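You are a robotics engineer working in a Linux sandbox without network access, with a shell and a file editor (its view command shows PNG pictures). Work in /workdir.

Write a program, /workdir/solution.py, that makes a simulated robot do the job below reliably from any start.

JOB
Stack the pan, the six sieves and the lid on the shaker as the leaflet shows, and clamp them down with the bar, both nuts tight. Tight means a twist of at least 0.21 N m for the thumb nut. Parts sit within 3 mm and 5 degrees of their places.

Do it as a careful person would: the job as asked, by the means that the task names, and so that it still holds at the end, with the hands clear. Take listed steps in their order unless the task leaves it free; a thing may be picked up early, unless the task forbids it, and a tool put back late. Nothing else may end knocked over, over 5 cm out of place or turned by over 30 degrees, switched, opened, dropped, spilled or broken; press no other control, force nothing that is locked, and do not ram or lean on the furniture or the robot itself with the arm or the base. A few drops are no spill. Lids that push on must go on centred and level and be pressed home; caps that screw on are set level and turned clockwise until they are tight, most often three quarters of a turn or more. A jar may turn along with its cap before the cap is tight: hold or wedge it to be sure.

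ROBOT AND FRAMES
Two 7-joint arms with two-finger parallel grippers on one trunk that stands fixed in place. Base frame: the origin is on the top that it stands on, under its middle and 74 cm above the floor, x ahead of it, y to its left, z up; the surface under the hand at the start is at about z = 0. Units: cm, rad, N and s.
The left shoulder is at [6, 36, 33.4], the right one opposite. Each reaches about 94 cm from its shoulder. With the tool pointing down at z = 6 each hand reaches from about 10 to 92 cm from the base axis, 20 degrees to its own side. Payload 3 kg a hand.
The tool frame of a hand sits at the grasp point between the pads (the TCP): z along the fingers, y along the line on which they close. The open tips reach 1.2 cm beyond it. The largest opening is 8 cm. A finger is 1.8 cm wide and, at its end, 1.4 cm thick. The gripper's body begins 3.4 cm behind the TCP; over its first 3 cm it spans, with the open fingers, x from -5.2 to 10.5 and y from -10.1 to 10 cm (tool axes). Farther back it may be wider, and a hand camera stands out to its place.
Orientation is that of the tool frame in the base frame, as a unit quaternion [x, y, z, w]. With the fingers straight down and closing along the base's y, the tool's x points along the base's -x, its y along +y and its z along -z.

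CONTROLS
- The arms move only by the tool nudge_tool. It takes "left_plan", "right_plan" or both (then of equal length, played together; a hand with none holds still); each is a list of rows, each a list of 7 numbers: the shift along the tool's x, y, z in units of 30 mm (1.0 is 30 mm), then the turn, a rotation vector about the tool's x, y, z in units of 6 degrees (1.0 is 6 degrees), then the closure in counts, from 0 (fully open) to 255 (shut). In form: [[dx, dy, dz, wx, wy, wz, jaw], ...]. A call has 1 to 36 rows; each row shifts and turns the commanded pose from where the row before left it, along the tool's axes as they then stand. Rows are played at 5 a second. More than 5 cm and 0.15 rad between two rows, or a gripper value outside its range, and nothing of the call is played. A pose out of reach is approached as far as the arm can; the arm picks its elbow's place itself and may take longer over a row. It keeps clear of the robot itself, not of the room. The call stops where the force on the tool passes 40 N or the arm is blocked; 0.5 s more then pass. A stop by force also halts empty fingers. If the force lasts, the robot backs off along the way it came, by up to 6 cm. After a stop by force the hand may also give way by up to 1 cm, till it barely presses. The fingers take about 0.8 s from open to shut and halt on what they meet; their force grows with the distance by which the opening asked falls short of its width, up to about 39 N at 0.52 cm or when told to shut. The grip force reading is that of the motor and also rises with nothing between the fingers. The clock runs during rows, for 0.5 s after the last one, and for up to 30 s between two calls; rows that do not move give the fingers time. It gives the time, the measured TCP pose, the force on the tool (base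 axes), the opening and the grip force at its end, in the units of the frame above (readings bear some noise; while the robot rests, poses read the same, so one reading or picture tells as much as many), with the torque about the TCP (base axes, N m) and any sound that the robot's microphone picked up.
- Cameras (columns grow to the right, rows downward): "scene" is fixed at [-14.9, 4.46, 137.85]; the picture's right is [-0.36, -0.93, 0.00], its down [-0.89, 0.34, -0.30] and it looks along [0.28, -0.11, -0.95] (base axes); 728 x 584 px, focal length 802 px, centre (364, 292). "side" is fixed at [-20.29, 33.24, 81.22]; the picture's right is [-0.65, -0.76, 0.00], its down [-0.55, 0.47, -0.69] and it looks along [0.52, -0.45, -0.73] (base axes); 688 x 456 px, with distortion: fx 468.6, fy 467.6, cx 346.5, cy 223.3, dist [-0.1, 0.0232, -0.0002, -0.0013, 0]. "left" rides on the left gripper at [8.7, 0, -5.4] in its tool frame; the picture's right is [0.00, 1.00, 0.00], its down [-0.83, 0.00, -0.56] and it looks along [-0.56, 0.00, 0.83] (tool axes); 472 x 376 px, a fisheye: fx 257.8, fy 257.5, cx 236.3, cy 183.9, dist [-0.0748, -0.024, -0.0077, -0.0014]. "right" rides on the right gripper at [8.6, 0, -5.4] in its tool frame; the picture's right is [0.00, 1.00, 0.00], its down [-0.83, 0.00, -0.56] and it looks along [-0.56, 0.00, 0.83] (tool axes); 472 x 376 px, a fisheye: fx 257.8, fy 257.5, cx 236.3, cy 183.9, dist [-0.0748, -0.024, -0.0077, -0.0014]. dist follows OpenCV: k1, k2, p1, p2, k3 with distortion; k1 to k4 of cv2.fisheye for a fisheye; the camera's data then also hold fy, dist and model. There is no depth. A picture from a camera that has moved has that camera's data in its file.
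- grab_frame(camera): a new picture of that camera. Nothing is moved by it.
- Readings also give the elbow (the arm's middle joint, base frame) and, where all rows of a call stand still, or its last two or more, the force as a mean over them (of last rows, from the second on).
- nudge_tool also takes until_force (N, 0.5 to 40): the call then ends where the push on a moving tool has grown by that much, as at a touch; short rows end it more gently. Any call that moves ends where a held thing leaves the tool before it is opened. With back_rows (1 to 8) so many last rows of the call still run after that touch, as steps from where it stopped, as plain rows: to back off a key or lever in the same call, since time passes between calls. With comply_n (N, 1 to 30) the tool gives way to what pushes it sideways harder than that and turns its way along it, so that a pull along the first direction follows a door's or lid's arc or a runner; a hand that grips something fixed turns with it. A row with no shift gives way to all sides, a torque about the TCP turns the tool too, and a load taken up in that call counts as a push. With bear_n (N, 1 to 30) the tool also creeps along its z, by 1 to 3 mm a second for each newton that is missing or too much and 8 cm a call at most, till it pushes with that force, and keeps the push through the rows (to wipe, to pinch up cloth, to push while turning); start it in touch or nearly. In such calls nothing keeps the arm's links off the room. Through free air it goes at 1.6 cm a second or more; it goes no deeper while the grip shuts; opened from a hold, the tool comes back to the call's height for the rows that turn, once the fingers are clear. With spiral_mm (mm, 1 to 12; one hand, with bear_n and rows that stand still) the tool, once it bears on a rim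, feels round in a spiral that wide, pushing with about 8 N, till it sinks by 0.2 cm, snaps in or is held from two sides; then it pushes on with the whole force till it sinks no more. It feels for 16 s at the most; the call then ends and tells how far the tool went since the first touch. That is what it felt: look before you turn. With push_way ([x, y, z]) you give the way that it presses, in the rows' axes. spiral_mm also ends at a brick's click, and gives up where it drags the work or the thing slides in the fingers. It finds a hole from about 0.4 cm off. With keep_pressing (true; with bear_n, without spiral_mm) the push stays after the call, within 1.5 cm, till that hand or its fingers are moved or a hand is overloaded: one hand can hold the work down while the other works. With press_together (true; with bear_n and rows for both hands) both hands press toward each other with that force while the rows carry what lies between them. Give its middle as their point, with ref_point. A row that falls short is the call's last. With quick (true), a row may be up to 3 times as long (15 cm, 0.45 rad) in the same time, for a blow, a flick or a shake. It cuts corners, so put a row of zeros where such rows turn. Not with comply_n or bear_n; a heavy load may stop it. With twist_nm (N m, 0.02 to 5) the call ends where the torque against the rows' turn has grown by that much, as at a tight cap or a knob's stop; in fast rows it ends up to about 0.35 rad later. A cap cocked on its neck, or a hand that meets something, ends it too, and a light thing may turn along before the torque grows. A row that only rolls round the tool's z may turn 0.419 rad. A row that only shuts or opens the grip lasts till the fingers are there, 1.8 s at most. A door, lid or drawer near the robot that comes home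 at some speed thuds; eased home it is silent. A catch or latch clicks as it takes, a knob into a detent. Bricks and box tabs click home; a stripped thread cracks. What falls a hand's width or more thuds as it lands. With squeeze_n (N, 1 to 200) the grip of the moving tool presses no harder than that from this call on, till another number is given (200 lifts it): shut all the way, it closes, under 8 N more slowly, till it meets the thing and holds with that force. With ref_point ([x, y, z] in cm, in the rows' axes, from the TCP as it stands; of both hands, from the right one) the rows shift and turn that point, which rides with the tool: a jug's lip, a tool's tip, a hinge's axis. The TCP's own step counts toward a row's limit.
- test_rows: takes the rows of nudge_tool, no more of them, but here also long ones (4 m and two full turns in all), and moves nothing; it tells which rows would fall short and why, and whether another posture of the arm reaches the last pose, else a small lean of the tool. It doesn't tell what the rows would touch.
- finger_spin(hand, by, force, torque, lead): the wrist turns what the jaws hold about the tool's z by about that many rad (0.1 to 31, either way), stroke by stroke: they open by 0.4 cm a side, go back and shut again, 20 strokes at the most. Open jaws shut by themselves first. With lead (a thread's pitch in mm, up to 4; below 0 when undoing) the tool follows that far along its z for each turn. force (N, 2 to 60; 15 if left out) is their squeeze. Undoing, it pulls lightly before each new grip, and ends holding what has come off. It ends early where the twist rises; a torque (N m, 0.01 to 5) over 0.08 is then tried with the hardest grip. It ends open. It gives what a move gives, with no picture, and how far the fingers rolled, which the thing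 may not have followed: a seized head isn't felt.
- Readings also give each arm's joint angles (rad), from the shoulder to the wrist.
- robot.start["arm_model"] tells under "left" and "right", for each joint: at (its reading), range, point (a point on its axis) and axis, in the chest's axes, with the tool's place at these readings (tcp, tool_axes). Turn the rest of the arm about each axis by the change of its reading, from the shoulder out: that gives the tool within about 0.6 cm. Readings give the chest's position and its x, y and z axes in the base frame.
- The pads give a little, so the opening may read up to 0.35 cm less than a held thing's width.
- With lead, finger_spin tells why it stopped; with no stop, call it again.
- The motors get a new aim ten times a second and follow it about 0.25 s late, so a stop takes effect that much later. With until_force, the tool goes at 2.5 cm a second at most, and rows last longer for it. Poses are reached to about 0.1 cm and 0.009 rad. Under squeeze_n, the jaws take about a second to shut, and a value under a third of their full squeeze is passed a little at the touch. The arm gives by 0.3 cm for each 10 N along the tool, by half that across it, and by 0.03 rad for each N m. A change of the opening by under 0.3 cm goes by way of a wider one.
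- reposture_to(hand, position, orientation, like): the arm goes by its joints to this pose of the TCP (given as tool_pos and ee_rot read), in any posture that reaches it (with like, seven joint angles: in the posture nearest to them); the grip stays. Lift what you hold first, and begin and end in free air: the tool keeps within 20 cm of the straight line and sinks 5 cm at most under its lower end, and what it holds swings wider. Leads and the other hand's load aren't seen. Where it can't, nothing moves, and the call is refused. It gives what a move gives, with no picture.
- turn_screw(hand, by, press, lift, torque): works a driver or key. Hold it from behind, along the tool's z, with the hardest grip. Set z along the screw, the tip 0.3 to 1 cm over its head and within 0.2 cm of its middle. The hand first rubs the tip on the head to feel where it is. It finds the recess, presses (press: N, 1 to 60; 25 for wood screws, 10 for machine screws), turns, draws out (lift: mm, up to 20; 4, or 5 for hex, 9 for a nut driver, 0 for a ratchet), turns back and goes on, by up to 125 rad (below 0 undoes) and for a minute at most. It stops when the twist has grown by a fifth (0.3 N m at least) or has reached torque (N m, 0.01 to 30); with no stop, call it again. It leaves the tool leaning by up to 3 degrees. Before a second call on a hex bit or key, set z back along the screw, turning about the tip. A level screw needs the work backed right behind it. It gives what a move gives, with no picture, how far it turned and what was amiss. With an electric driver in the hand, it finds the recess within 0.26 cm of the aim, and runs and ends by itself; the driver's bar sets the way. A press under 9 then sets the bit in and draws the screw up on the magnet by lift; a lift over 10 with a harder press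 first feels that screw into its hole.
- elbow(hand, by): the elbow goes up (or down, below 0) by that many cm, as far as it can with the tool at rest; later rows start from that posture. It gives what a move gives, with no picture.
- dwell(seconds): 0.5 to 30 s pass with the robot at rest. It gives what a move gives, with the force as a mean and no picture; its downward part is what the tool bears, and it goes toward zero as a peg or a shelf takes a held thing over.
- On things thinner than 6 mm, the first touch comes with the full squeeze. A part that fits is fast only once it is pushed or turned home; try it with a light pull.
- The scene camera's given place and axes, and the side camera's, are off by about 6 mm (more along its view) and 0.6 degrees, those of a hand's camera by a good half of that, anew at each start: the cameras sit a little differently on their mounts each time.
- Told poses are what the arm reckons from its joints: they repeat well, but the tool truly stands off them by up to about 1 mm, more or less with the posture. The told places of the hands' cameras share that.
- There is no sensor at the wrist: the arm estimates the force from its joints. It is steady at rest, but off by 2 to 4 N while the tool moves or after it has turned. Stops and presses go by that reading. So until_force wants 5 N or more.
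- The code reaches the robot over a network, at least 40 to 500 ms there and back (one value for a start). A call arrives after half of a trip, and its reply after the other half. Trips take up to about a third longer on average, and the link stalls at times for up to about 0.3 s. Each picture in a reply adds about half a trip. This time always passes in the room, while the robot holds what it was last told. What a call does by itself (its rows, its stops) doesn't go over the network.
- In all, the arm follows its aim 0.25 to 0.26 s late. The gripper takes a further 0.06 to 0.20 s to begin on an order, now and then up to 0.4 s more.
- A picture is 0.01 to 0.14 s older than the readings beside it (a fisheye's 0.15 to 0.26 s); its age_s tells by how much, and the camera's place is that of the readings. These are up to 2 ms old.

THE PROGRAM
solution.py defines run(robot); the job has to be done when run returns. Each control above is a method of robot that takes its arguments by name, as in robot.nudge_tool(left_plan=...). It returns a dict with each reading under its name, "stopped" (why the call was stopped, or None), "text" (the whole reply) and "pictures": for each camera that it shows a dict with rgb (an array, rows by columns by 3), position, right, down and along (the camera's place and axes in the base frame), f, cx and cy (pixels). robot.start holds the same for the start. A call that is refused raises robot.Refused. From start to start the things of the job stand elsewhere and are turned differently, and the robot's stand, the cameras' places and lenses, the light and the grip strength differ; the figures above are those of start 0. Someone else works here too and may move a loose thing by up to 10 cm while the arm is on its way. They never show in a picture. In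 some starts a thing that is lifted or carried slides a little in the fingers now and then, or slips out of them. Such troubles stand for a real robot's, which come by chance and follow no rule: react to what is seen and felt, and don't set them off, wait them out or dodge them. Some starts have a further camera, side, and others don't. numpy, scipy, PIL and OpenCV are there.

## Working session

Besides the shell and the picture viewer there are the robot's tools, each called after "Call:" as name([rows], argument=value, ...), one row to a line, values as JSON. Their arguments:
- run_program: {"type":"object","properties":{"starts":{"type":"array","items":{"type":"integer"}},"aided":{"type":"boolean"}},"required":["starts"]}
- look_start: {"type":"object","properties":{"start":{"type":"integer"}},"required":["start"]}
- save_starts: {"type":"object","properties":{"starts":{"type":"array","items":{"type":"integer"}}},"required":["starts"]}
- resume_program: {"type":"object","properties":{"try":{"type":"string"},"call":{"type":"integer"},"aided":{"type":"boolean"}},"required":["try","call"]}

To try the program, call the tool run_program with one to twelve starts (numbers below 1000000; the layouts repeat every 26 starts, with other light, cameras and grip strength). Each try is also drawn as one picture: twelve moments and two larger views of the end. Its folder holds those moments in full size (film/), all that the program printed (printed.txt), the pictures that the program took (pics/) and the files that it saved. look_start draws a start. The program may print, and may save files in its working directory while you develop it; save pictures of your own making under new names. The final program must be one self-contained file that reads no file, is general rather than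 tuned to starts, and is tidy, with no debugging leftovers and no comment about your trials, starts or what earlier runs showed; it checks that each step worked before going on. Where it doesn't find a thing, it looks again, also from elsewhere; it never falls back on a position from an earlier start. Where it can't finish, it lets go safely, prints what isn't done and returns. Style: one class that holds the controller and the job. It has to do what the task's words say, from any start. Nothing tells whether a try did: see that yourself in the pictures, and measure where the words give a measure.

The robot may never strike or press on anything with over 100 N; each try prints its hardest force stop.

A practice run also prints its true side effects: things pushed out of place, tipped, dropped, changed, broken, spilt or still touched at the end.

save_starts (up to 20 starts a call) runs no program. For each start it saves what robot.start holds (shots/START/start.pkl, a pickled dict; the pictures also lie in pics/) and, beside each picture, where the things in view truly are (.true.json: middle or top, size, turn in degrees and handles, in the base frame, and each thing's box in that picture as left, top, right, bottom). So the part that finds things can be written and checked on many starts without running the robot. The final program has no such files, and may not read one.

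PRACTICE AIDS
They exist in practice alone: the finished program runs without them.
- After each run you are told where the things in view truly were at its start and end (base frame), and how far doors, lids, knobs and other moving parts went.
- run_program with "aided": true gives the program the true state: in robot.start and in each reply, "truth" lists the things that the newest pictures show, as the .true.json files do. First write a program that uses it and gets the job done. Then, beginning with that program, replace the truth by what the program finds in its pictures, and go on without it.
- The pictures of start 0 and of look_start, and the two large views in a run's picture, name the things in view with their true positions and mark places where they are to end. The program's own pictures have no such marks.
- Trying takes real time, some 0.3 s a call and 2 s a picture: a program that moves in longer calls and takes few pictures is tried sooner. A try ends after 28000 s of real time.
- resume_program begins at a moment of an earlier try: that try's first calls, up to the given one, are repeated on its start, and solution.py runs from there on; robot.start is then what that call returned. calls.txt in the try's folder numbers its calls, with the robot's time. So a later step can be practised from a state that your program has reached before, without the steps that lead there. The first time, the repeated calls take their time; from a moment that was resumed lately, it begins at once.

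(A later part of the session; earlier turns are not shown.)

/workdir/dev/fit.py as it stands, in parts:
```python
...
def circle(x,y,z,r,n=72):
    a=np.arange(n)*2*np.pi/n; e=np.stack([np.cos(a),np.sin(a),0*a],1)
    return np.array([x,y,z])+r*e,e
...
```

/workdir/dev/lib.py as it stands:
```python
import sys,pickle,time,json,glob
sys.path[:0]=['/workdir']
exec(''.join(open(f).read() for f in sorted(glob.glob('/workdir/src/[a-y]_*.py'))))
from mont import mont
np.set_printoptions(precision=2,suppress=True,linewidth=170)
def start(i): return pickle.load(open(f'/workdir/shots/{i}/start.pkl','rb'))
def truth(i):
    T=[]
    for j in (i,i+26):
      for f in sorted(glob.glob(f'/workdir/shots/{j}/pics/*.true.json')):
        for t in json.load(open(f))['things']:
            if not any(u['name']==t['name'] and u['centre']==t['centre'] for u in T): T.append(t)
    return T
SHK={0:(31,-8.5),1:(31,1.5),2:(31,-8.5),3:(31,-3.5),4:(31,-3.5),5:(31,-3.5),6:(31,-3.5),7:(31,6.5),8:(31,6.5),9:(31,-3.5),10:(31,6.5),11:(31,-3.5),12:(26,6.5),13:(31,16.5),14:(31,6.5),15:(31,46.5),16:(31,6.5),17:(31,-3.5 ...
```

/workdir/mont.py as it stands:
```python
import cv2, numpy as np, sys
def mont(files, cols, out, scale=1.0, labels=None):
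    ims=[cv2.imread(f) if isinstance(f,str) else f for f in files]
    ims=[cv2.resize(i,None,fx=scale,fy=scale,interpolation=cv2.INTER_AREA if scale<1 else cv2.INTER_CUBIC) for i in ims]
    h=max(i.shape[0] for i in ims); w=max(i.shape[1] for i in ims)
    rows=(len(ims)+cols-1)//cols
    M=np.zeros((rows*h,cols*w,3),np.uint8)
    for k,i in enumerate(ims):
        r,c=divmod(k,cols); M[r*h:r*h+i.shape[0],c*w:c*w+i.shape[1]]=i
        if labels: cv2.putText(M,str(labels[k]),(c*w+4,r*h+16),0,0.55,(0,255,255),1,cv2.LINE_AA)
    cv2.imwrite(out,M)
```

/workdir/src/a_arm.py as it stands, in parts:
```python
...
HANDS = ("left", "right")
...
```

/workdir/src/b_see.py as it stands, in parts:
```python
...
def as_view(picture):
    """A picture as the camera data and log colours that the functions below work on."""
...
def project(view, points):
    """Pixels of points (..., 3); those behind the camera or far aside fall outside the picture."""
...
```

```bash
cd /workdir; for s in 5 15 0; do echo == $s; grep -E "^(INHAND|TOUCH|LOST|MOVED)" runs/018_start$s/printed.txt | tr '\n' ';' | sed 's/  */ /g'; echo; grep -E "REFUSED|leant|blocked|reach|thud|slid|left the" runs/018_start$s/printed.txt | cut -c1-260 | head -14; done; echo; cut -c1-230 runs/018_start22/printed.txt | sed -n 14,40p
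```

```text
== 5
INHAND pan [ 0.1 0.01 -0.02] 0;TOUCH pan [ 0.06 -0.06 -0.06];INHAND purple [-0. -0.02 -0.03] 0;TOUCH purple [ 0. -0.04 -0.01];INHAND blue [ 0.02 -0.06 0.06] 0;TOUCH blue [0.03 0.03 0.1 ];INHAND green [-0.1 0.07 0.03] 0;TOUCH green [ 0.06 -0.01 0.02];INHAND yellow [-0.05 -0.05 -0.04] 0;TOUCH yellow [-0.02 0. -0.03];INHAND orange [-0.06 -0.09 0.01] 0;TOUCH orange [ 0.06 0.05 -0.06];INHAND red [-0.07 -0.02 -0.03] 0;TOUCH red [ 0.05 0.04 -0.05];INHAND lid [ 0.01 -0.04 -0.01] 0;TOUCH lid [ 0.02 0.06 -0.04];MOVED bar 0.7280109889280517;INHAND bar [-0.09 -0.04 -0.13] 6;TOUCH bar [ 0.02 -0.1 0.56];INHAND nut [-0.05 -0.07 0.01] 0;TOUCH nut [-0.04 0. -0.01];INHAND nut [-0.05 -0.07 -0. ] 0;TOUCH nut [-0.08 -0.03 -0.03];
== 15
INHAND pan [0.02 0.01 0.04] 0;TOUCH pan [0.02 0.01 0.06];LOST carry purple;INHAND purple [-0.01 0.03 0.03] 2;TOUCH purple [0.04 0.02 0.07];INHAND blue [-0.01 -0.01 0.01] 0;TOUCH blue [0. 0.04 0.03];INHAND green [-0. 0.06 0.04] 0;TOUCH green [0.02 0.04 0.07];INHAND yellow [-0.03 -0.02 0.11] 0;TOUCH yellow [0.05 0.06 0.07];INHAND orange [0.03 0.02 0.07] 0;TOUCH orange [ 0.04 -0.01 0.05];INHAND red [-0.01 0.05 -0.02] 0;TOUCH red [ 0.08 -0.02 -0.09];MOVED lid 75.57658367510402;INHAND lid [-0.01 -0.03 0.16] 0;TOUCH lid [0.02 0.03 0.09];INHAND bar [ 0.03 -0.01 -0.02] 0;TOUCH bar [0.02 0.04 0.03];INHAND nut [-0.04 0.06 0.01] 0;TOUCH nut [-0.02 0. 0.03];INHAND nut [-0. 0.02 -0.01] 0;TOUCH nut [-0.03 0.01 0.06];
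repos l [36.73, 29.43, 30.89] w 1.75 F [2.3, 3.2, -3.8] dt2.1 dq0.44 stopped (left hand): the held thing left the tool; the commanded pose  ['heard: thud', 'stopped (left hand): the held thing left the tool; the commanded pose is now the measured one']
repos l [28.14, 36.36, 77.27] w 1.01 F [0.6, -1.6, -0.4] dt3.4 dq0.11 stopped (left hand): the held thing left the tool; the commanded pose  ['heard: thud', 'stopped (left hand): the held thing left the tool; the commanded pose is now the measured one']
nudge l [28.26, -10.66, 5.58] w 0.8 F [1.5, 1.2, 0.0] dt1.2 stopped in row 3 (left hand): the held thing left the tool; the comman 
nudge l [30.84, -9.08, 7.01] w 0.0 F [-0.2, -4.3, 0.5] dt1.3 stopped in row 4 (left hand): the held thing left the tool; the comman 
nudge l [30.49, -10.35, 5.81] w 0.7 F [-3.2, -0.5, 12.8] dt1.1 stopped in row 3 (left hand): the held thing left the tool; the comman 
nudge l [31.17, -9.26, 6.06] w 0.7 F [2.3, 0.4, -1.1] dt1.2 stopped in row 4 (left hand): the held thing left the tool; the comman 
nudge l [30.99, -9.94, 5.83] w 0.94 F [-1.0, -1.8, 6.6] dt1.2 stopped in row 3 (left hand): the held thing left the tool; the comman 
nudge l [31.31, -9.17, 6.2] w 0.0 F [0.8, 1.0, 0.2] dt1.3 stopped in row 4 (left hand): the held thing left the tool; the comman 
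nudge l [32.84, -9.65, 5.52] w 1.57 F [-0.3, 1.3, 8.8] dt1.2 stopped in row 3 (left hand): the held thing left the tool; the comman 
nudge l [32.72, -9.57, 9.45] w 0.0 F [0.5, 2.0, 1.0] dt1.1 stopped in row 3 (left hand): the held thing left the tool; the comman 
== 0
INHAND pan [-0.04 0.01 -0.09] 0;TOUCH pan [ 0.05 0.04 -0.07];INHAND purple [-0.06 0. -0.05] 0;TOUCH purple [ 0.04 0.01 -0.01];INHAND blue [-0. 0.03 -0.03] 0;TOUCH blue [ 0.04 0.03 -0.01];INHAND green [ 0.07 0.01 -0.03] 0;TOUCH green [ 0.05 -0.02 -0.02];INHAND yellow [-0.03 -0.01 -0.06] 0;TOUCH yellow [ 0. -0.01 -0.05];INHAND orange [0.05 0.05 0.05] 0;TOUCH orange [-0.01 0.05 0.03];INHAND red [ 0.06 0.02 -0.04] 0;TOUCH red [ 0.01 -0.07 -0.03];INHAND lid [0.03 0.03 0.03] 0;TOUCH lid [ 0.05 -0.06 -0.05];INHAND bar [-0.02 0.03 0.05] 0;TOUCH bar [ 0.04 -0.04 0.02];INHAND nut [ 0.03 -0.05 0.02] 0;TOUCH nut [-0.01 -0.02 0.03];INHAND nut [-0.08 -0.06 0.16] 0;TOUCH nut [-0.02 -0.01 1.02];
nudge l [37.98, 11.78, 26.76] w 4.81 F [-2.4, -0.4, -2.1] dt4.8 stopped in row 21 (left hand): the arm was blocked (forearm on somethi ['the left forearm leant on something, up to 18 N']
repos l [38.18, 12.29, 31.21] w 4.81 F [-2.8, -0.2, -2.9] dt2.0 dq0.02  ['the left forearm leant on something, up to 15 N']

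repos r [21.16, -21.94, 59.46] w 8.0 F [0.0, -0.5, 0.5] dt2.3 dq0.02  
repos r [7.46, -15.9, 57.19] w 8.0 F [1.4, 2.1, -0.2] dt2.0 dq0.00  
repos r [12.07, 8.62, 49.49] w 8.0 F [0.3, -2.5, 0.9] dt1.9 dq0.01  
repos r [19.01, 27.5, 31.93] w 8.0 F [1.1, -2.1, 1.2] dt1.8 dq0.01  
repos r [25.98, 23.5, 31.99] w 8.0 F [0.7, 1.5, 1.5] dt2.8 dq0.08  
repos r [46.95, -20.0, 48.87] w 8.0 F [1.9, 0.1, 1.1] dt2.6 dq0.02  
repos r [23.66, -45.65, 57.17] w 8.0 F [2.8, -0.9, 1.5] dt2.3 dq0.02  
repos r [49.65, -12.1, 48.56] w 8.0 F [2.0, -1.8, -0.7] dt2.6 dq0.03  
repos r [34.02, 31.5, 31.98] w 8.0 F [2.4, 0.1, 1.0] dt3.1 dq0.03  
REFUSED reposture_to it found no way there; nothing moved {'hand': 'right', 'position': array([26. , 31.5, 32. ]), 'like': array([ 0.76,  0.62,  0.72,  1.37, -0.41,  1.3 , -3.22]), 'orientation': array([ 0.71,  0.71, -0.  ,  0.  ]
repos r [30.3, 31.34, 30.94] w 8.0 F [2.5, 2.3, 0.7] dt2.3 dq0.01  
REFUSED reposture_to it found no way there; nothing moved {'hand': 'right', 'position': array([26. , 31.5, 32. ]), 'like': array([ 0.76,  0.62,  0.72,  1.37, -0.41,  1.3 , -3.22]), 'orientation': array([ 0.71,  0.71, -0.  ,  0.  ]
repos r [28.25, 31.36, 31.19] w 8.0 F [3.1, 0.1, 1.6] dt1.5 dq0.01  
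REFUSED reposture_to it found no way there; nothing moved {'hand': 'right', 'position': array([26. , 31.5, 32. ]), 'like': array([ 0.76,  0.62,  0.72,  1.37, -0.41,  1.3 , -3.22]), 'orientation': array([ 0.71,  0.71, -0.  ,  0.  ]
REFUSED reposture_to it found no way there; nothing moved {'hand': 'right', 'position': array([26. , 31.5, 32. ]), 'like': array([ 0.91,  0.56,  0.5 ,  1.38, -0.27,  1.27, -3.29]), 'orientation': array([0.71, 0.71, 0.  , 0.  ])}
repos r [27.09, 31.41, 31.57] w 8.0 F [4.3, 0.1, 1.0] dt1.6 dq0.01  
REFUSED reposture_to it found no way there; nothing moved {'hand': 'right', 'position': array([26. , 31.5, 32. ]), 'like': array([ 0.91,  0.56,  0.5 ,  1.38, -0.27,  1.27, -3.29]), 'orientation': array([0.71, 0.71, 0.  , 0.  ])}
REFUSED reposture_to it found no way there; nothing moved {'hand': 'right', 'position': array([26.53, 31.47, 31.77]), 'like': array([ 0.89,  0.57,  0.52,  1.37, -0.29,  1.28, -3.19]), 'orientation': array([ 0.74,  0.67, -0.  ,  0.
REFUSED reposture_to it found no way there; nothing moved {'hand': 'right', 'position': array([26. , 31.5, 32. ]), 'like': array([ 0.59,  0.75,  1.03,  1.35, -0.64,  1.38, -3.11]), 'orientation': array([ 0.71,  0.71, -0.  ,  0.  ]
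repos r [26.04, 31.46, 30.65] w 8.0 F [2.1, -0.2, 1.5] dt2.7 dq0.01  
REFUSED reposture_to it found no way there; nothing moved {'hand': 'right', 'position': array([26. , 31.5, 32. ]), 'like': array([ 0.59,  0.75,  1.03,  1.35, -0.64,  1.38, -3.11]), 'orientation': array([ 0.71,  0.71, -0.  ,  0.  ]
repos r [25.83, 31.51, 31.02] w 8.0 F [2.1, 1.1, 0.3] dt1.3 dq0.01  
REFUSED reposture_to it found no way there; nothing moved {'hand': 'right', 'position': array([26. , 31.5, 32. ]), 'like': array([ 0.59,  0.75,  1.03,  1.35, -0.64,  1.38, -3.11]), 'orientation': array([ 0.71,  0.71, -0.  ,  0.  ]
REFUSED reposture_to it found no way there; nothing moved {'hand': 'right', 'position': array([26. , 31.5, 32. ]), 'like': array([ 1.14,  0.51,  0.18,  1.38, -0.09,  1.25, -2.86]), 'orientation': array([ 0.87,  0.5 ,  0.  , -0.  ]
repos r [25.03, 31.38, 29.23] w 8.0 F [2.3, 3.2, -0.2] dt2.0 dq0.02  
REFUSED reposture_to it found no way there; nothing moved {'hand': 'right', 'position': array([26. , 31.5, 32. ]), 'like': array([ 1.14,  0.51,  0.18,  1.38, -0.09,  1.25, -2.86]), 'orientation': array([ 0.87,  0.5 ,  0.  , -0.  ]
repos r [25.4, 31.35, 29.99] w 8.0 F [2.5, 1.3, -0.2] dt1.3 dq0.03  
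```

```bash
cd /workdir; f=runs/018_start15/printed.txt; n=$(grep -n "held thing left" $f | head -1 | cut -d: -f1); sed -n "$((n-22)),$((n+22))p" $f | cut -c1-150; echo ......; n=$(grep -n "held thing left" $f | sed -n 2p | cut -d: -f1); sed -n "$((n-12)),$((n+40))p" $f | cut -c1-130
```

```text
repos l [21.96, 54.41, 11.11] w 7.1 F [-3.0, -2.9, 2.9] dt1.5 dq0.01  
nudge l [18.9, 51.79, 7.09] w 7.7 F [-2.2, -4.5, 3.8] dt1.6  
nudge l [16.98, 50.2, 4.68] w 7.7 F [-0.7, -4.7, 3.8] dt1.0  
nudge l [15.03, 48.69, 2.13] w 7.7 F [-0.8, 3.2, -0.2] dt2.1  
nudge l [15.04, 48.68, 2.13] w 5.81 F [-1.3, 3.1, -0.8] dt2.1  
nudge l [18.94, 51.77, 7.11] w 5.81 F [-1.0, -0.6, -2.3] dt1.5  
nudge l [22.05, 54.29, 11.17] w 5.81 F [-3.9, -0.3, -0.2] dt1.1  
repos l [13.64, 63.99, 11.05] w 5.81 F [0.0, 0.7, -0.2] dt1.5 dq0.00  
repos l [45.87, 56.17, 27.32] w 5.77 F [-4.7, 1.8, -0.6] dt2.8 dq0.01  
repos l [29.95, 8.02, 38.15] w 5.77 F [-1.6, 1.7, -2.4] dt2.6 dq0.02  
repos l [22.06, -0.04, 30.16] w 5.77 F [1.6, 1.5, 0.2] dt1.0 dq0.02  
nudge l [22.01, 0.02, 4.13] w 5.77 F [-0.2, 1.4, -0.3] dt2.2  
nudge l [22.09, 0.02, 2.55] w 5.77 F [-0.1, 1.0, -0.4] dt3.1 stopped in row 13 (left hand): the force on the tool changed by as muc 
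nudge l [22.09, 0.02, 2.54] w 7.7 F [-0.3, 1.0, -0.3] dt1.0  
nudge l [21.89, -0.1, 30.16] w 7.7 F [-1.8, -0.2, -1.6] dt2.1  
repos l [22.02, 0.06, 30.07] w 7.7 F [-1.0, 1.8, -2.5] dt4.8 dq0.06  
nudge l [22.0, 0.04, 9.19] w 7.7 F [-1.0, 0.7, -0.1] dt1.8  
nudge l [21.98, 0.15, 5.69] w 7.7 F [-2.2, -2.3, 3.0] dt5.0  
nudge l [22.01, 0.07, 2.17] w 7.7 F [-0.8, 1.1, 2.5] dt2.2  
nudge l [22.0, 0.09, 2.16] w 5.84 F [0.7, -1.4, 1.2] dt1.3  
nudge l [22.03, 0.11, 9.13] w 5.84 F [-0.2, 0.9, -1.6] dt1.4  
nudge l [21.98, -0.01, 30.21] w 5.84 F [0.5, 3.7, -7.2] dt4.9  
repos l [36.73, 29.43, 30.89] w 1.75 F [2.3, 3.2, -3.8] dt2.1 dq0.44 stopped (left hand): the held thing left the tool; the commanded pose  ['heard: t
repos l [30.98, 46.52, 31.03] w 0.0 F [3.7, 3.1, -5.3] dt2.3 dq0.03  
PUT purple [31.  46.5  9.8] 0.0 [ 0.28 -0.36 -0.5   2.46 -0.26  1.79 -0.08]
LOST carry purple
repos l [26.96, 35.97, 62.07] w 0.0 F [2.5, 5.4, -4.4] dt1.8 dq0.00  
repos l [22.79, 0.76, 30.04] w 0.0 F [1.4, 3.4, -2.4] dt2.8 dq0.06  
nudge l [22.82, 0.78, 9.15] w 7.66 F [0.6, 3.9, -5.0] dt2.5  
nudge l [22.79, 0.83, 5.66] w 7.66 F [2.5, 3.3, -1.6] dt1.1  
nudge l [22.79, 0.86, 2.12] w 7.66 F [-1.7, -0.6, -0.7] dt2.1  
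nudge l [22.79, 0.85, 2.12] w 5.84 F [-1.7, -0.7, -0.9] dt1.6  
nudge l [22.87, 0.79, 9.18] w 5.84 F [-1.7, -0.9, -4.6] dt1.4  
nudge l [22.75, 0.84, 30.19] w 5.84 F [-2.6, -0.9, -4.3] dt1.9  
repos l [31.03, 46.53, 30.98] w 5.84 F [1.6, -0.2, -5.1] dt2.4 dq0.01  
PUT purple [31.  46.5  9.8] 0.0 [-0.2  -0.32 -0.05  2.47 -0.19  1.76 -0.2 ]
nudge l [31.01, 46.47, 11.28] w 5.84 F [-0.1, 0.9, -3.7] dt1.9  
INHAND purple [-0.01  0.03  0.03] 2
nudge l [31.04, 46.52, 9.87] w 5.84 F [0.8, -1.3, 1.0] dt3.1 stopped in row 12 (left hand): the force on the tool changed by as muc 
TOUCH purple [0.04 0.02 0.07]
nudge l [31.04, 46.52, 9.87] w 7.03 F [0.4, -1.5, 0.1] dt1.4  
nudge l [31.0, 46.51, 13.86] w 7.03 F [-1.9, -0.1, -3.0] dt1.0  
nudge l [30.84, 46.48, 30.98] w 7.03 F [1.2, 0.7, -2.3] dt1.6  
TRUE [('purple sieve', [31.1, 46.5, 9.0], 0)]
repos l [11.58, 73.23, 30.14] w 7.03 F [3.1, 1.4, -1.6] dt2.4 dq0.09  
......
nudge l [31.08, 46.48, 19.7] w 7.07 F [0.0, -1.0, 0.3] dt1.0  
nudge l [30.95, 46.49, 23.81] w 7.07 F [-0.4, 0.3, -2.9] dt0.9  
nudge l [30.97, 46.49, 30.97] w 7.07 F [-2.0, 1.3, -2.2] dt1.2  
TRUE [('red sieve', [31.1, 46.5, 18.9], 0)]
repos l [15.3, 15.98, 30.75] w 7.07 F [-1.0, 1.7, -1.6] dt2.6 dq0.01  
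nudge l [15.34, 16.0, 9.78] w 4.48 F [-2.1, 0.7, -0.3] dt1.9  
nudge l [15.33, 15.98, 6.27] w 4.48 F [-1.8, 1.5, -0.7] dt1.1  
nudge l [15.34, 16.03, 2.78] w 4.48 F [0.5, -1.5, 0.0] dt2.1  
nudge l [15.34, 16.04, 2.77] w 3.04 F [0.1, -0.8, 0.8] dt1.8  
nudge l [15.28, 16.04, 9.79] w 3.04 F [2.3, -0.4, -4.1] dt1.5  
nudge l [15.3, 16.02, 30.76] w 3.04 F [2.3, -3.0, -3.3] dt1.7  
repos l [26.95, 36.0, 62.01] w 3.04 F [2.0, 1.1, -0.4] dt2.0 dq0.00  
repos l [28.14, 36.36, 77.27] w 1.01 F [0.6, -1.6, -0.4] dt3.4 dq0.11 stopped (left hand): the held thing left the tool; the comma
repos l [28.95, 35.83, 72.56] w 0.0 F [1.8, 0.3, -3.5] dt2.5 dq0.03  
repos l [28.09, 35.95, 78.3] w 0.0 F [3.9, 3.5, -5.6] dt2.5 dq0.03  
nudge l [28.17, 36.0, 69.29] w 4.48 F [4.3, 1.6, -3.0] dt1.3  
MOVED lid 75.57658367510402
nudge l [28.15, 35.99, 78.2] w 4.48 F [4.3, 1.5, -5.4] dt1.2  
repos l [28.2, -10.66, 30.71] w 4.48 F [1.9, -2.8, -1.9] dt2.5 dq0.03  
nudge l [28.21, -10.64, 9.8] w 4.48 F [0.0, -0.9, -0.7] dt1.8  
nudge l [28.24, -10.57, 6.32] w 4.48 F [-0.2, -1.9, -1.0] dt1.0  
nudge l [28.34, -10.59, 2.99] w 4.51 F [1.5, 2.1, 5.9] dt2.2  
nudge l [28.32, -10.64, 3.22] w 3.29 F [-1.1, 3.3, 12.1] dt1.8  
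nudge l [28.26, -10.66, 5.58] w 0.8 F [1.5, 1.2, 0.0] dt1.2 stopped in row 3 (left hand): the held thing left the tool; the comman
nudge l [28.09, -10.44, 30.7] w 0.0 F [2.2, 0.8, -0.4] dt2.1  
repos l [38.8, 13.46, 51.01] w 0.0 F [1.6, -0.2, 0.7] dt2.6 dq0.01  
repos l [26.84, 35.9, 61.99] w 0.0 F [4.6, 2.4, 1.0] dt1.7 dq0.00  
repos l [39.57, 15.19, 52.2] w 0.0 F [1.9, -1.4, -1.2] dt3.1 dq0.02  
repos l [30.76, -9.09, 30.79] w 0.0 F [0.8, -1.4, 0.6] dt1.8 dq0.02  
nudge l [30.79, -9.08, 9.84] w 4.48 F [-0.3, -0.5, 0.7] dt1.8  
nudge l [30.8, -9.06, 6.43] w 4.48 F [0.7, 2.4, -0.6] dt1.0  
nudge l [30.86, -9.06, 3.04] w 4.51 F [1.3, -0.9, 6.4] dt2.2  
nudge l [30.88, -9.08, 3.32] w 2.97 F [2.4, 2.0, 14.6] dt2.1  
nudge l [30.84, -9.08, 7.01] w 0.0 F [-0.2, -4.3, 0.5] dt1.3 stopped in row 4 (left hand): the held thing left the tool; the comma
nudge l [30.84, -9.18, 30.53] w 0.0 F [-1.2, -1.9, 1.1] dt2.7  
repos l [39.71, 15.04, 52.03] w 0.0 F [1.5, -4.0, 0.0] dt2.0 dq0.02  
repos l [26.86, 35.96, 62.0] w 0.0 F [4.2, -2.3, 1.7] dt1.9 dq0.00  
repos l [39.66, 14.59, 52.24] w 0.0 F [2.0, -1.7, 1.0] dt3.1 dq0.01  
repos l [30.32, -10.03, 30.85] w 0.0 F [1.5, -2.3, 0.3] dt1.9 dq0.02  
nudge l [30.4, -10.03, 9.82] w 4.44 F [1.9, -2.0, -0.6] dt1.8  
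nudge l [30.42, -10.1, 6.39] w 4.44 F [2.1, -3.3, 0.9] dt1.7  
nudge l [30.43, -10.13, 2.89] w 4.44 F [-1.6, 0.5, 1.3] dt2.2  
nudge l [30.47, -10.24, 3.34] w 3.18 F [-4.4, 1.4, 11.2] dt2.1  
nudge l [30.49, -10.35, 5.81] w 0.7 F [-3.2, -0.5, 12.8] dt1.1 stopped in row 3 (left hand): the held thing left the tool; the com
nudge l [30.26, -9.98, 30.32] w 0.0 F [-1.4, -0.1, -1.5] dt2.2  
repos l [39.74, 14.42, 51.86] w 0.0 F [-0.2, 0.6, -2.0] dt2.0 dq0.01  
repos l [26.87, 36.07, 62.02] w 0.0 F [1.3, 2.8, 1.7] dt1.8 dq0.00  
repos l [39.78, 15.21, 52.32] w 0.0 F [0.2, 1.1, -1.0] dt3.1 dq0.02  
repos l [31.15, -9.29, 30.81] w 0.0 F [-2.0, 1.1, 0.7] dt1.8 dq0.02  
nudge l [31.13, -9.25, 9.86] w 4.44 F [0.1, -0.3, 1.5] dt1.8  
nudge l [31.16, -9.18, 6.32] w 4.44 F [-3.7, 1.4, 0.6] dt1.0  
nudge l [31.2, -9.22, 2.81] w 4.48 F [4.2, -1.8, -1.4] dt2.2  
nudge l [31.26, -9.27, 3.36] w 3.04 F [1.1, 1.3, 11.5] dt2.0  
```

```bash
cd /workdir; python - <<'E'
import pickle
from mont import mont
L=pickle.load(open('/workdir/runs/018_start15/log.pkl','rb'))
for name in ('purple','lid'):
    last=None
    for k,l in enumerate(L):
        t=[(t['centre'],t['tilt']) for t in l['truth'] if name in t['name']]
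        if t and t!=last: print(name,k,l['tag'],l['state']['clock'],t); last=t
E
```

```text
purple 0 parked 6.8 [([15.1, 48.6, 1.3], 0)]
purple 20 load 79.5 [([15.0, 48.7, 1.3], 0)]
purple 21 load 92.2 [([21.8, 0.1, 3.0], 5)]
purple 22 top 103.2 [([22.0, 0.1, 1.3], 0)]
purple 25 carry purple 124.2 [([22.8, 0.8, 1.3], 0)]
purple 33 carry purple 141.8 [([31.1, 46.5, 30.1], 2)]
purple 34 above purple 143.7 [([31.0, 46.5, 10.4], 2)]
purple 35 touch purple 146.8 [([31.1, 46.5, 9.0], 0)]
purple 42 touch blue 169.7 [([31.0, 46.5, 9.0], 0)]
purple 64 placed orange 244.3 [([31.0, 46.5, 8.9], 0)]
lid 0 parked 6.8 [([15.3, 16.0, 1.6], 0)]
lid 79 parked 319.4 [([28.1, 36.0, 61.1], 5)]
lid 83 top 327.8 [([28.2, -10.6, 1.6], 136)]
lid 87 load 339.6 [([28.1, -11.0, 1.8], 130)]
lid 88 parked 347.2 [([30.8, -9.1, 1.6], 136)]
lid 94 load 359.2 [([30.8, -9.6, 2.0], 126)]
lid 95 parked 367.1 [([30.4, -10.1, 1.6], 136)]
lid 101 load 379.9 [([30.1, -10.4, 1.8], 130)]
lid 102 parked 387.0 [([31.2, -9.3, 1.6], 136)]
lid 108 load 398.9 [([31.1, -9.7, 1.9], 128)]
lid 109 parked 407.0 [([31.0, -9.9, 1.6], 136)]
lid 115 load 418.9 [([30.6, -10.0, 1.8], 131)]
lid 116 parked 427.4 [([31.3, -9.1, 1.6], 135)]
lid 122 load 440.1 [([31.2, -9.5, 1.9], 130)]
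lid 123 parked 448.0 [([32.8, -9.5, 1.6], 136)]
lid 129 load 460.6 [([32.8, -10.0, 2.0], 127)]
lid 130 parked 467.2 [([34.8, -5.5, 1.6], 0)]
lid 137 carry lid 485.1 [([30.9, 46.5, 29.7], 0)]
lid 138 above lid 486.3 [([30.9, 46.5, 22.6], 0)]
lid 139 touch lid 489.4 [([30.9, 46.5, 21.2], 0)]
lid 146 touch bar 515.3 [([30.9, 46.5, 21.1], 0)]
```

```bash
cd /workdir; cat > dev/logs.py <<'E'
from lib import *
def load(run): return pickle.load(open(f'/workdir/runs/{run}/log.pkl','rb'))
def crop(l,at,half=80,K=3,gamma=.7,draw=None,v=None):
    v=v or as_view(l['pic']); im=cv2.resize(l['pic']['rgb'][:,:,::-1],None,fx=K,fy=K,interpolation=cv2.INTER_CUBIC)
    im=(255*(im/255.)**gamma).astype(np.uint8)
    for P,col in draw or []:
        for u in (project(v,P)+.5)*K-.5: cv2.circle(im,(int(round(u[0])),int(round(u[1]))),0,col,-1)
    u=(project(v,np.array(at,float))*K).astype(int); H=half*K; im=cv2.copyMakeBorder(im,H+400,H+400,H+400,H+400,0)
    return im[u[1]+400:u[1]+400+2*H,u[0]+400:u[0]+400+2*H]
def tr(l,name,near=None):
    T=[t for t in l['truth'] if name in t['name'] and not (name=='bar' and 'rest' in t['name'])]
    if not T: return None
    near=l['state'][l['cam']+'_tool_pos'] if near is None and l['cam'] in HANDS else near
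    return min(T,key=lambda t:np.linalg.norm(np.array(t['centre'])-near)) if near is not None else T[0]
E
cat > dev/x1.py <<'E'
from logs import *
ims=[];lab=[]
for run in ('016_start4','018_start5','018_start15','018_start0'):
    L=load(run)
    for n in ('pan','purple','blue','yellow'):
        l=[l for l in L if l['tag']=='near '+n][0]; ims.append(crop(l,tr(l,n)['centre'],68)); lab.append(run[4:]+n)
mont(ims,4,'/workdir/v/a.png',1,lab)
E
cd dev; python x1.py
```

```text
(no output)
```

View /workdir/v/a.png

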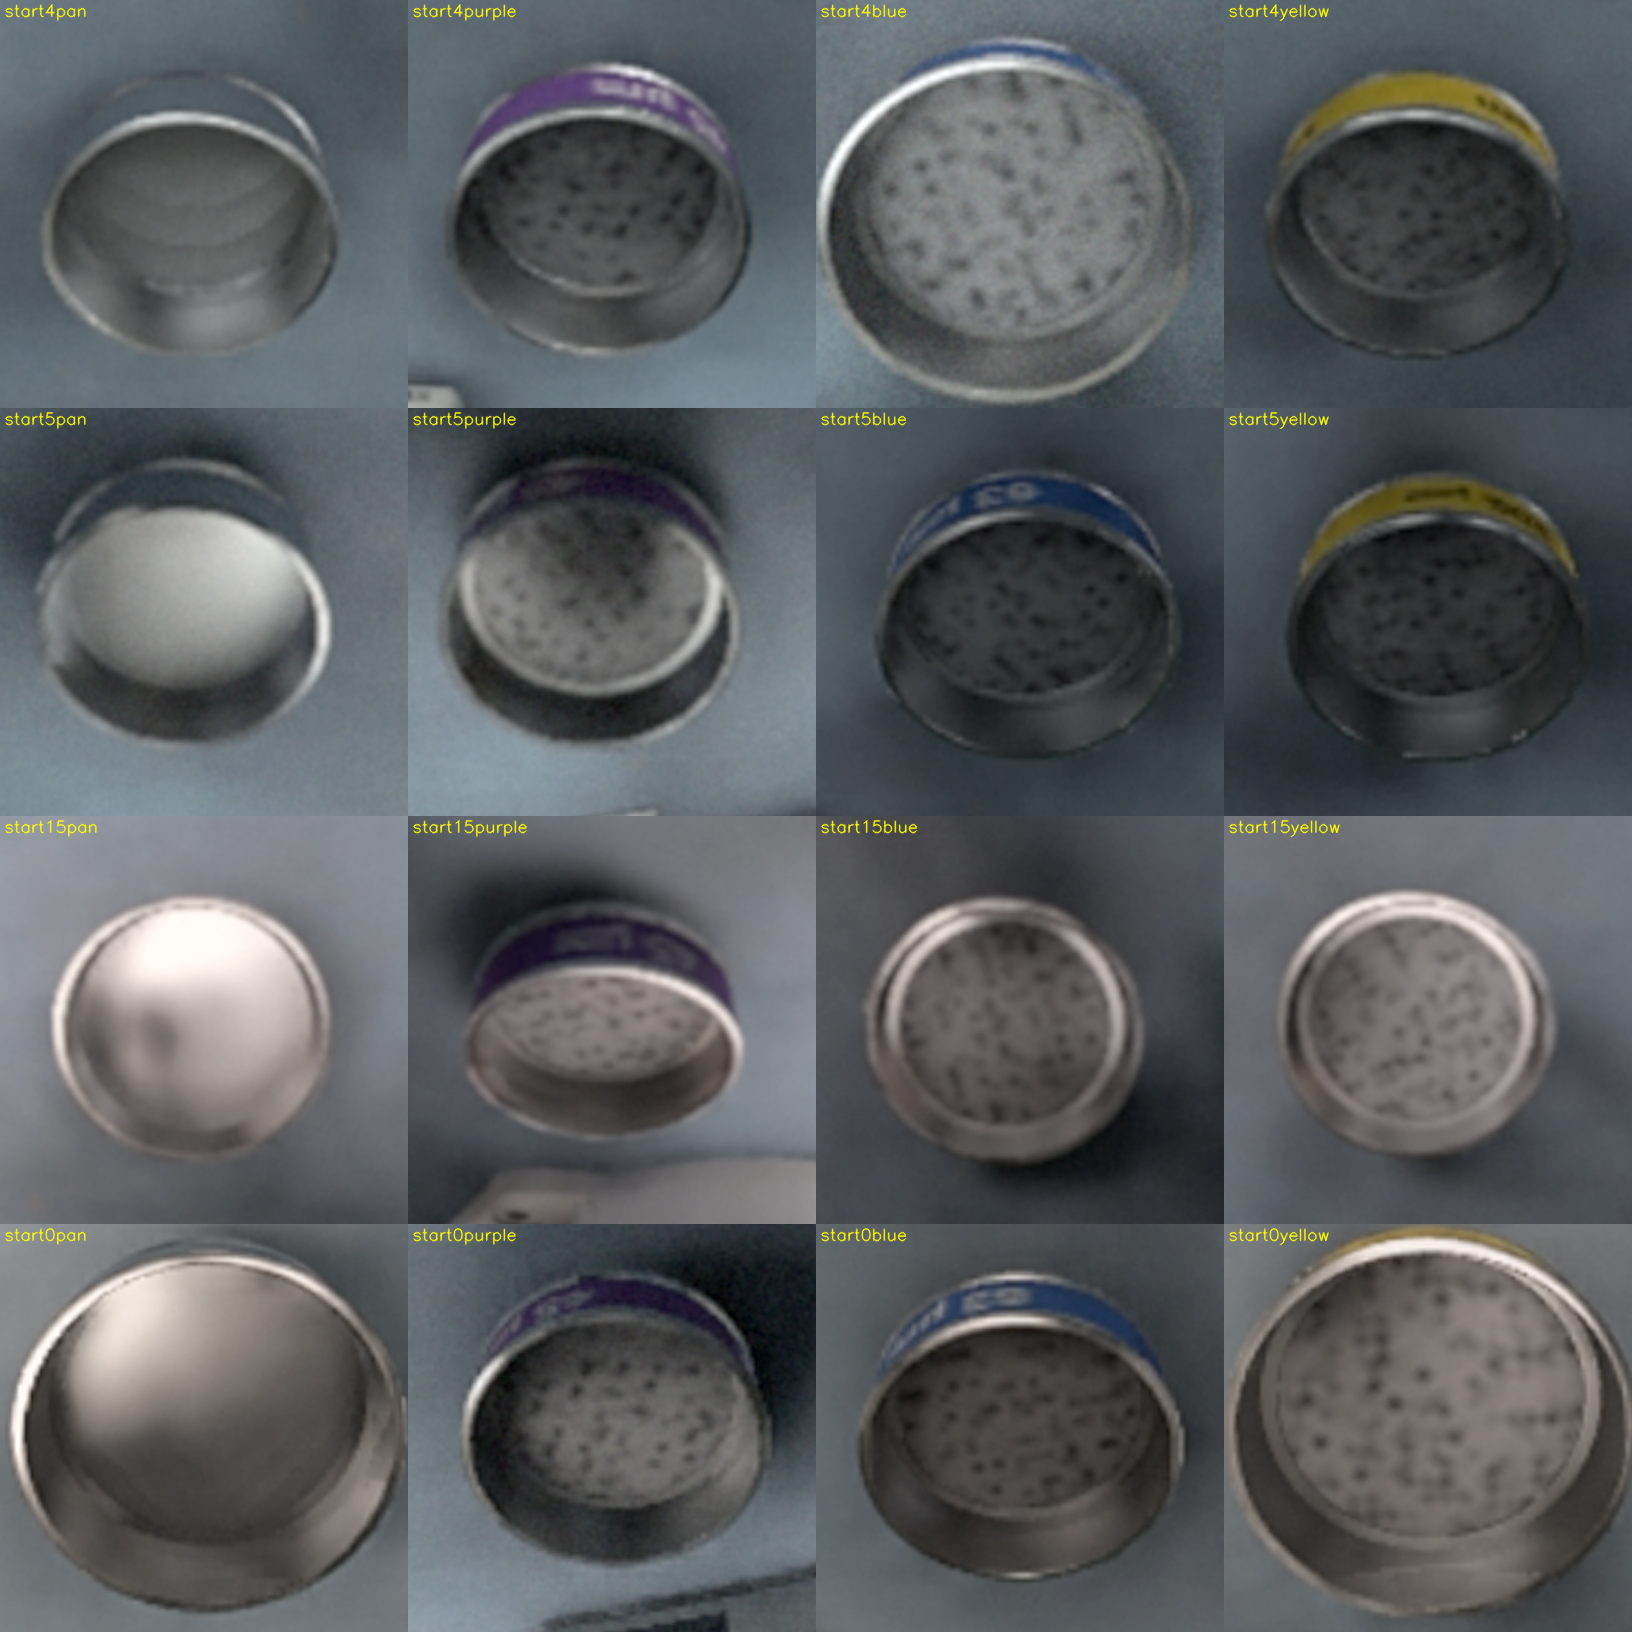

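```bash
cd /workdir; cat > dev/x1.py <<'E'
from logs import *
ims=[];lab=[]
for run in ('013_start4','018_start5','018_start15','018_start0'):
    L=[l for l in load(run) if l['tag'].startswith('calib')]
    hi=[l for l in L if l['tag']=='calib']; lo=[l for l in L if l['tag']!='calib']
    c=np.r_[SHK[int(run.split('start')[1])],5.5]
    for l,half,K in ((hi[0],68,3),(hi[-1],68,3),(lo[0],102,2),(lo[-1],204,1)):
        ims.append(crop(l,c,half,K)); lab.append(run[4:]+l['cam'])
mont(ims,4,'/workdir/v/a.png',1,lab)
E
cd dev; python x1.py; cat fit.py
```

```text
from geo import *
from scipy.optimize import least_squares
np.set_printoptions(precision=3,suppress=True,linewidth=150)
def circle(x,y,z,r,n=72):
    a=np.arange(n)*2*np.pi/n; e=np.stack([np.cos(a),np.sin(a),0*a],1)
    return np.array([x,y,z])+r*e,e
def sample(img,uv):
    uv=uv.astype(np.float32); return cv2.remap(img,uv[...,0],uv[...,1],cv2.INTER_CUBIC,borderMode=cv2.BORDER_REPLICATE)
def edges(c,P,T,N,reach,pol):
    img=np.log(c['rgb'].astype(np.float32)+12)
    uv=project(c,P); t=project(c,P+.01*T)-uv; n=np.stack([t[:,1],-t[:,0]],1); n/=np.linalg.norm(n,axis=1,keepdims=True)
    n*=np.sign(((project(c,P+.01*N)-uv)*n).sum(1))[:,None]
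    s=np.arange(-reach-1,reach+1.01,.25); v=sample(img,uv[:,None]+s[None,:,None]*n[:,None])
    g=v[:,6:]-v[:,:-6]; g=np.linalg.norm(g,axis=2) if pol==0 else pol*g.sum(2)/1.73
    k=g.argmax(1); best=g.max(1); ok=(k>0)&(k<g.shape[1]-1)&(best>.08)&(np.hypot(*(uv-[c['cx'],c['cy']]).T)<228)&(uv[:,1]>2)
    return uv+s[3:-3][k][:,None]*n,n,ok
def fitc(cams,model,x,reaches=(4,2.5,1.5,1.5)):
    x=np.array(x,float)
    for reach in reaches:
        obs=[]
        for c in cams:
            for i,(P,N,pol) in enumerate(model(x)):
                obs.append((c,i,*edges(c,P,np.cross(N,[0,0,1]),N,reach,pol)))
        def res(x):
            M=model(x); return np.concatenate([((project(c,M[i][0])-e)*n).sum(1)[ok] for c,i,e,n,ok in obs])
        o=least_squares(res,x,loss='cauchy',f_scale=.4); x=o.x
    return x,len(o.fun),np.median(abs(o.fun))
if __name__=='__main__':
    cams=pickle.load(open('cams4.pkl','rb'))
    ring=lambda x:[(*circle(*x[:3],x[3]),-1),(*circle(*x[:3],x[4]),1)]
    print('ring',fitc(cams[:4]+cams[10:],ring,[31,-3.5,5,2.9,3.6]))
    print('ring',fitc(cams[:4],ring,[31,-3.5,5,2.9,3.6]))
    for nm,p in (('red',[29.5,-20.6,2.5,2.95]),('pan',[40.5,-22.8,2.7,2.95]),('lid',[40,-40.1,.8,2.95]),('nut',[22.8,-32.7,1.8,1.5]),('nut',[52.6,-29.9,1.8,1.5])):
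        print(nm,fitc(cams[4:10],lambda x:[(*circle(*x),0)],p))
```

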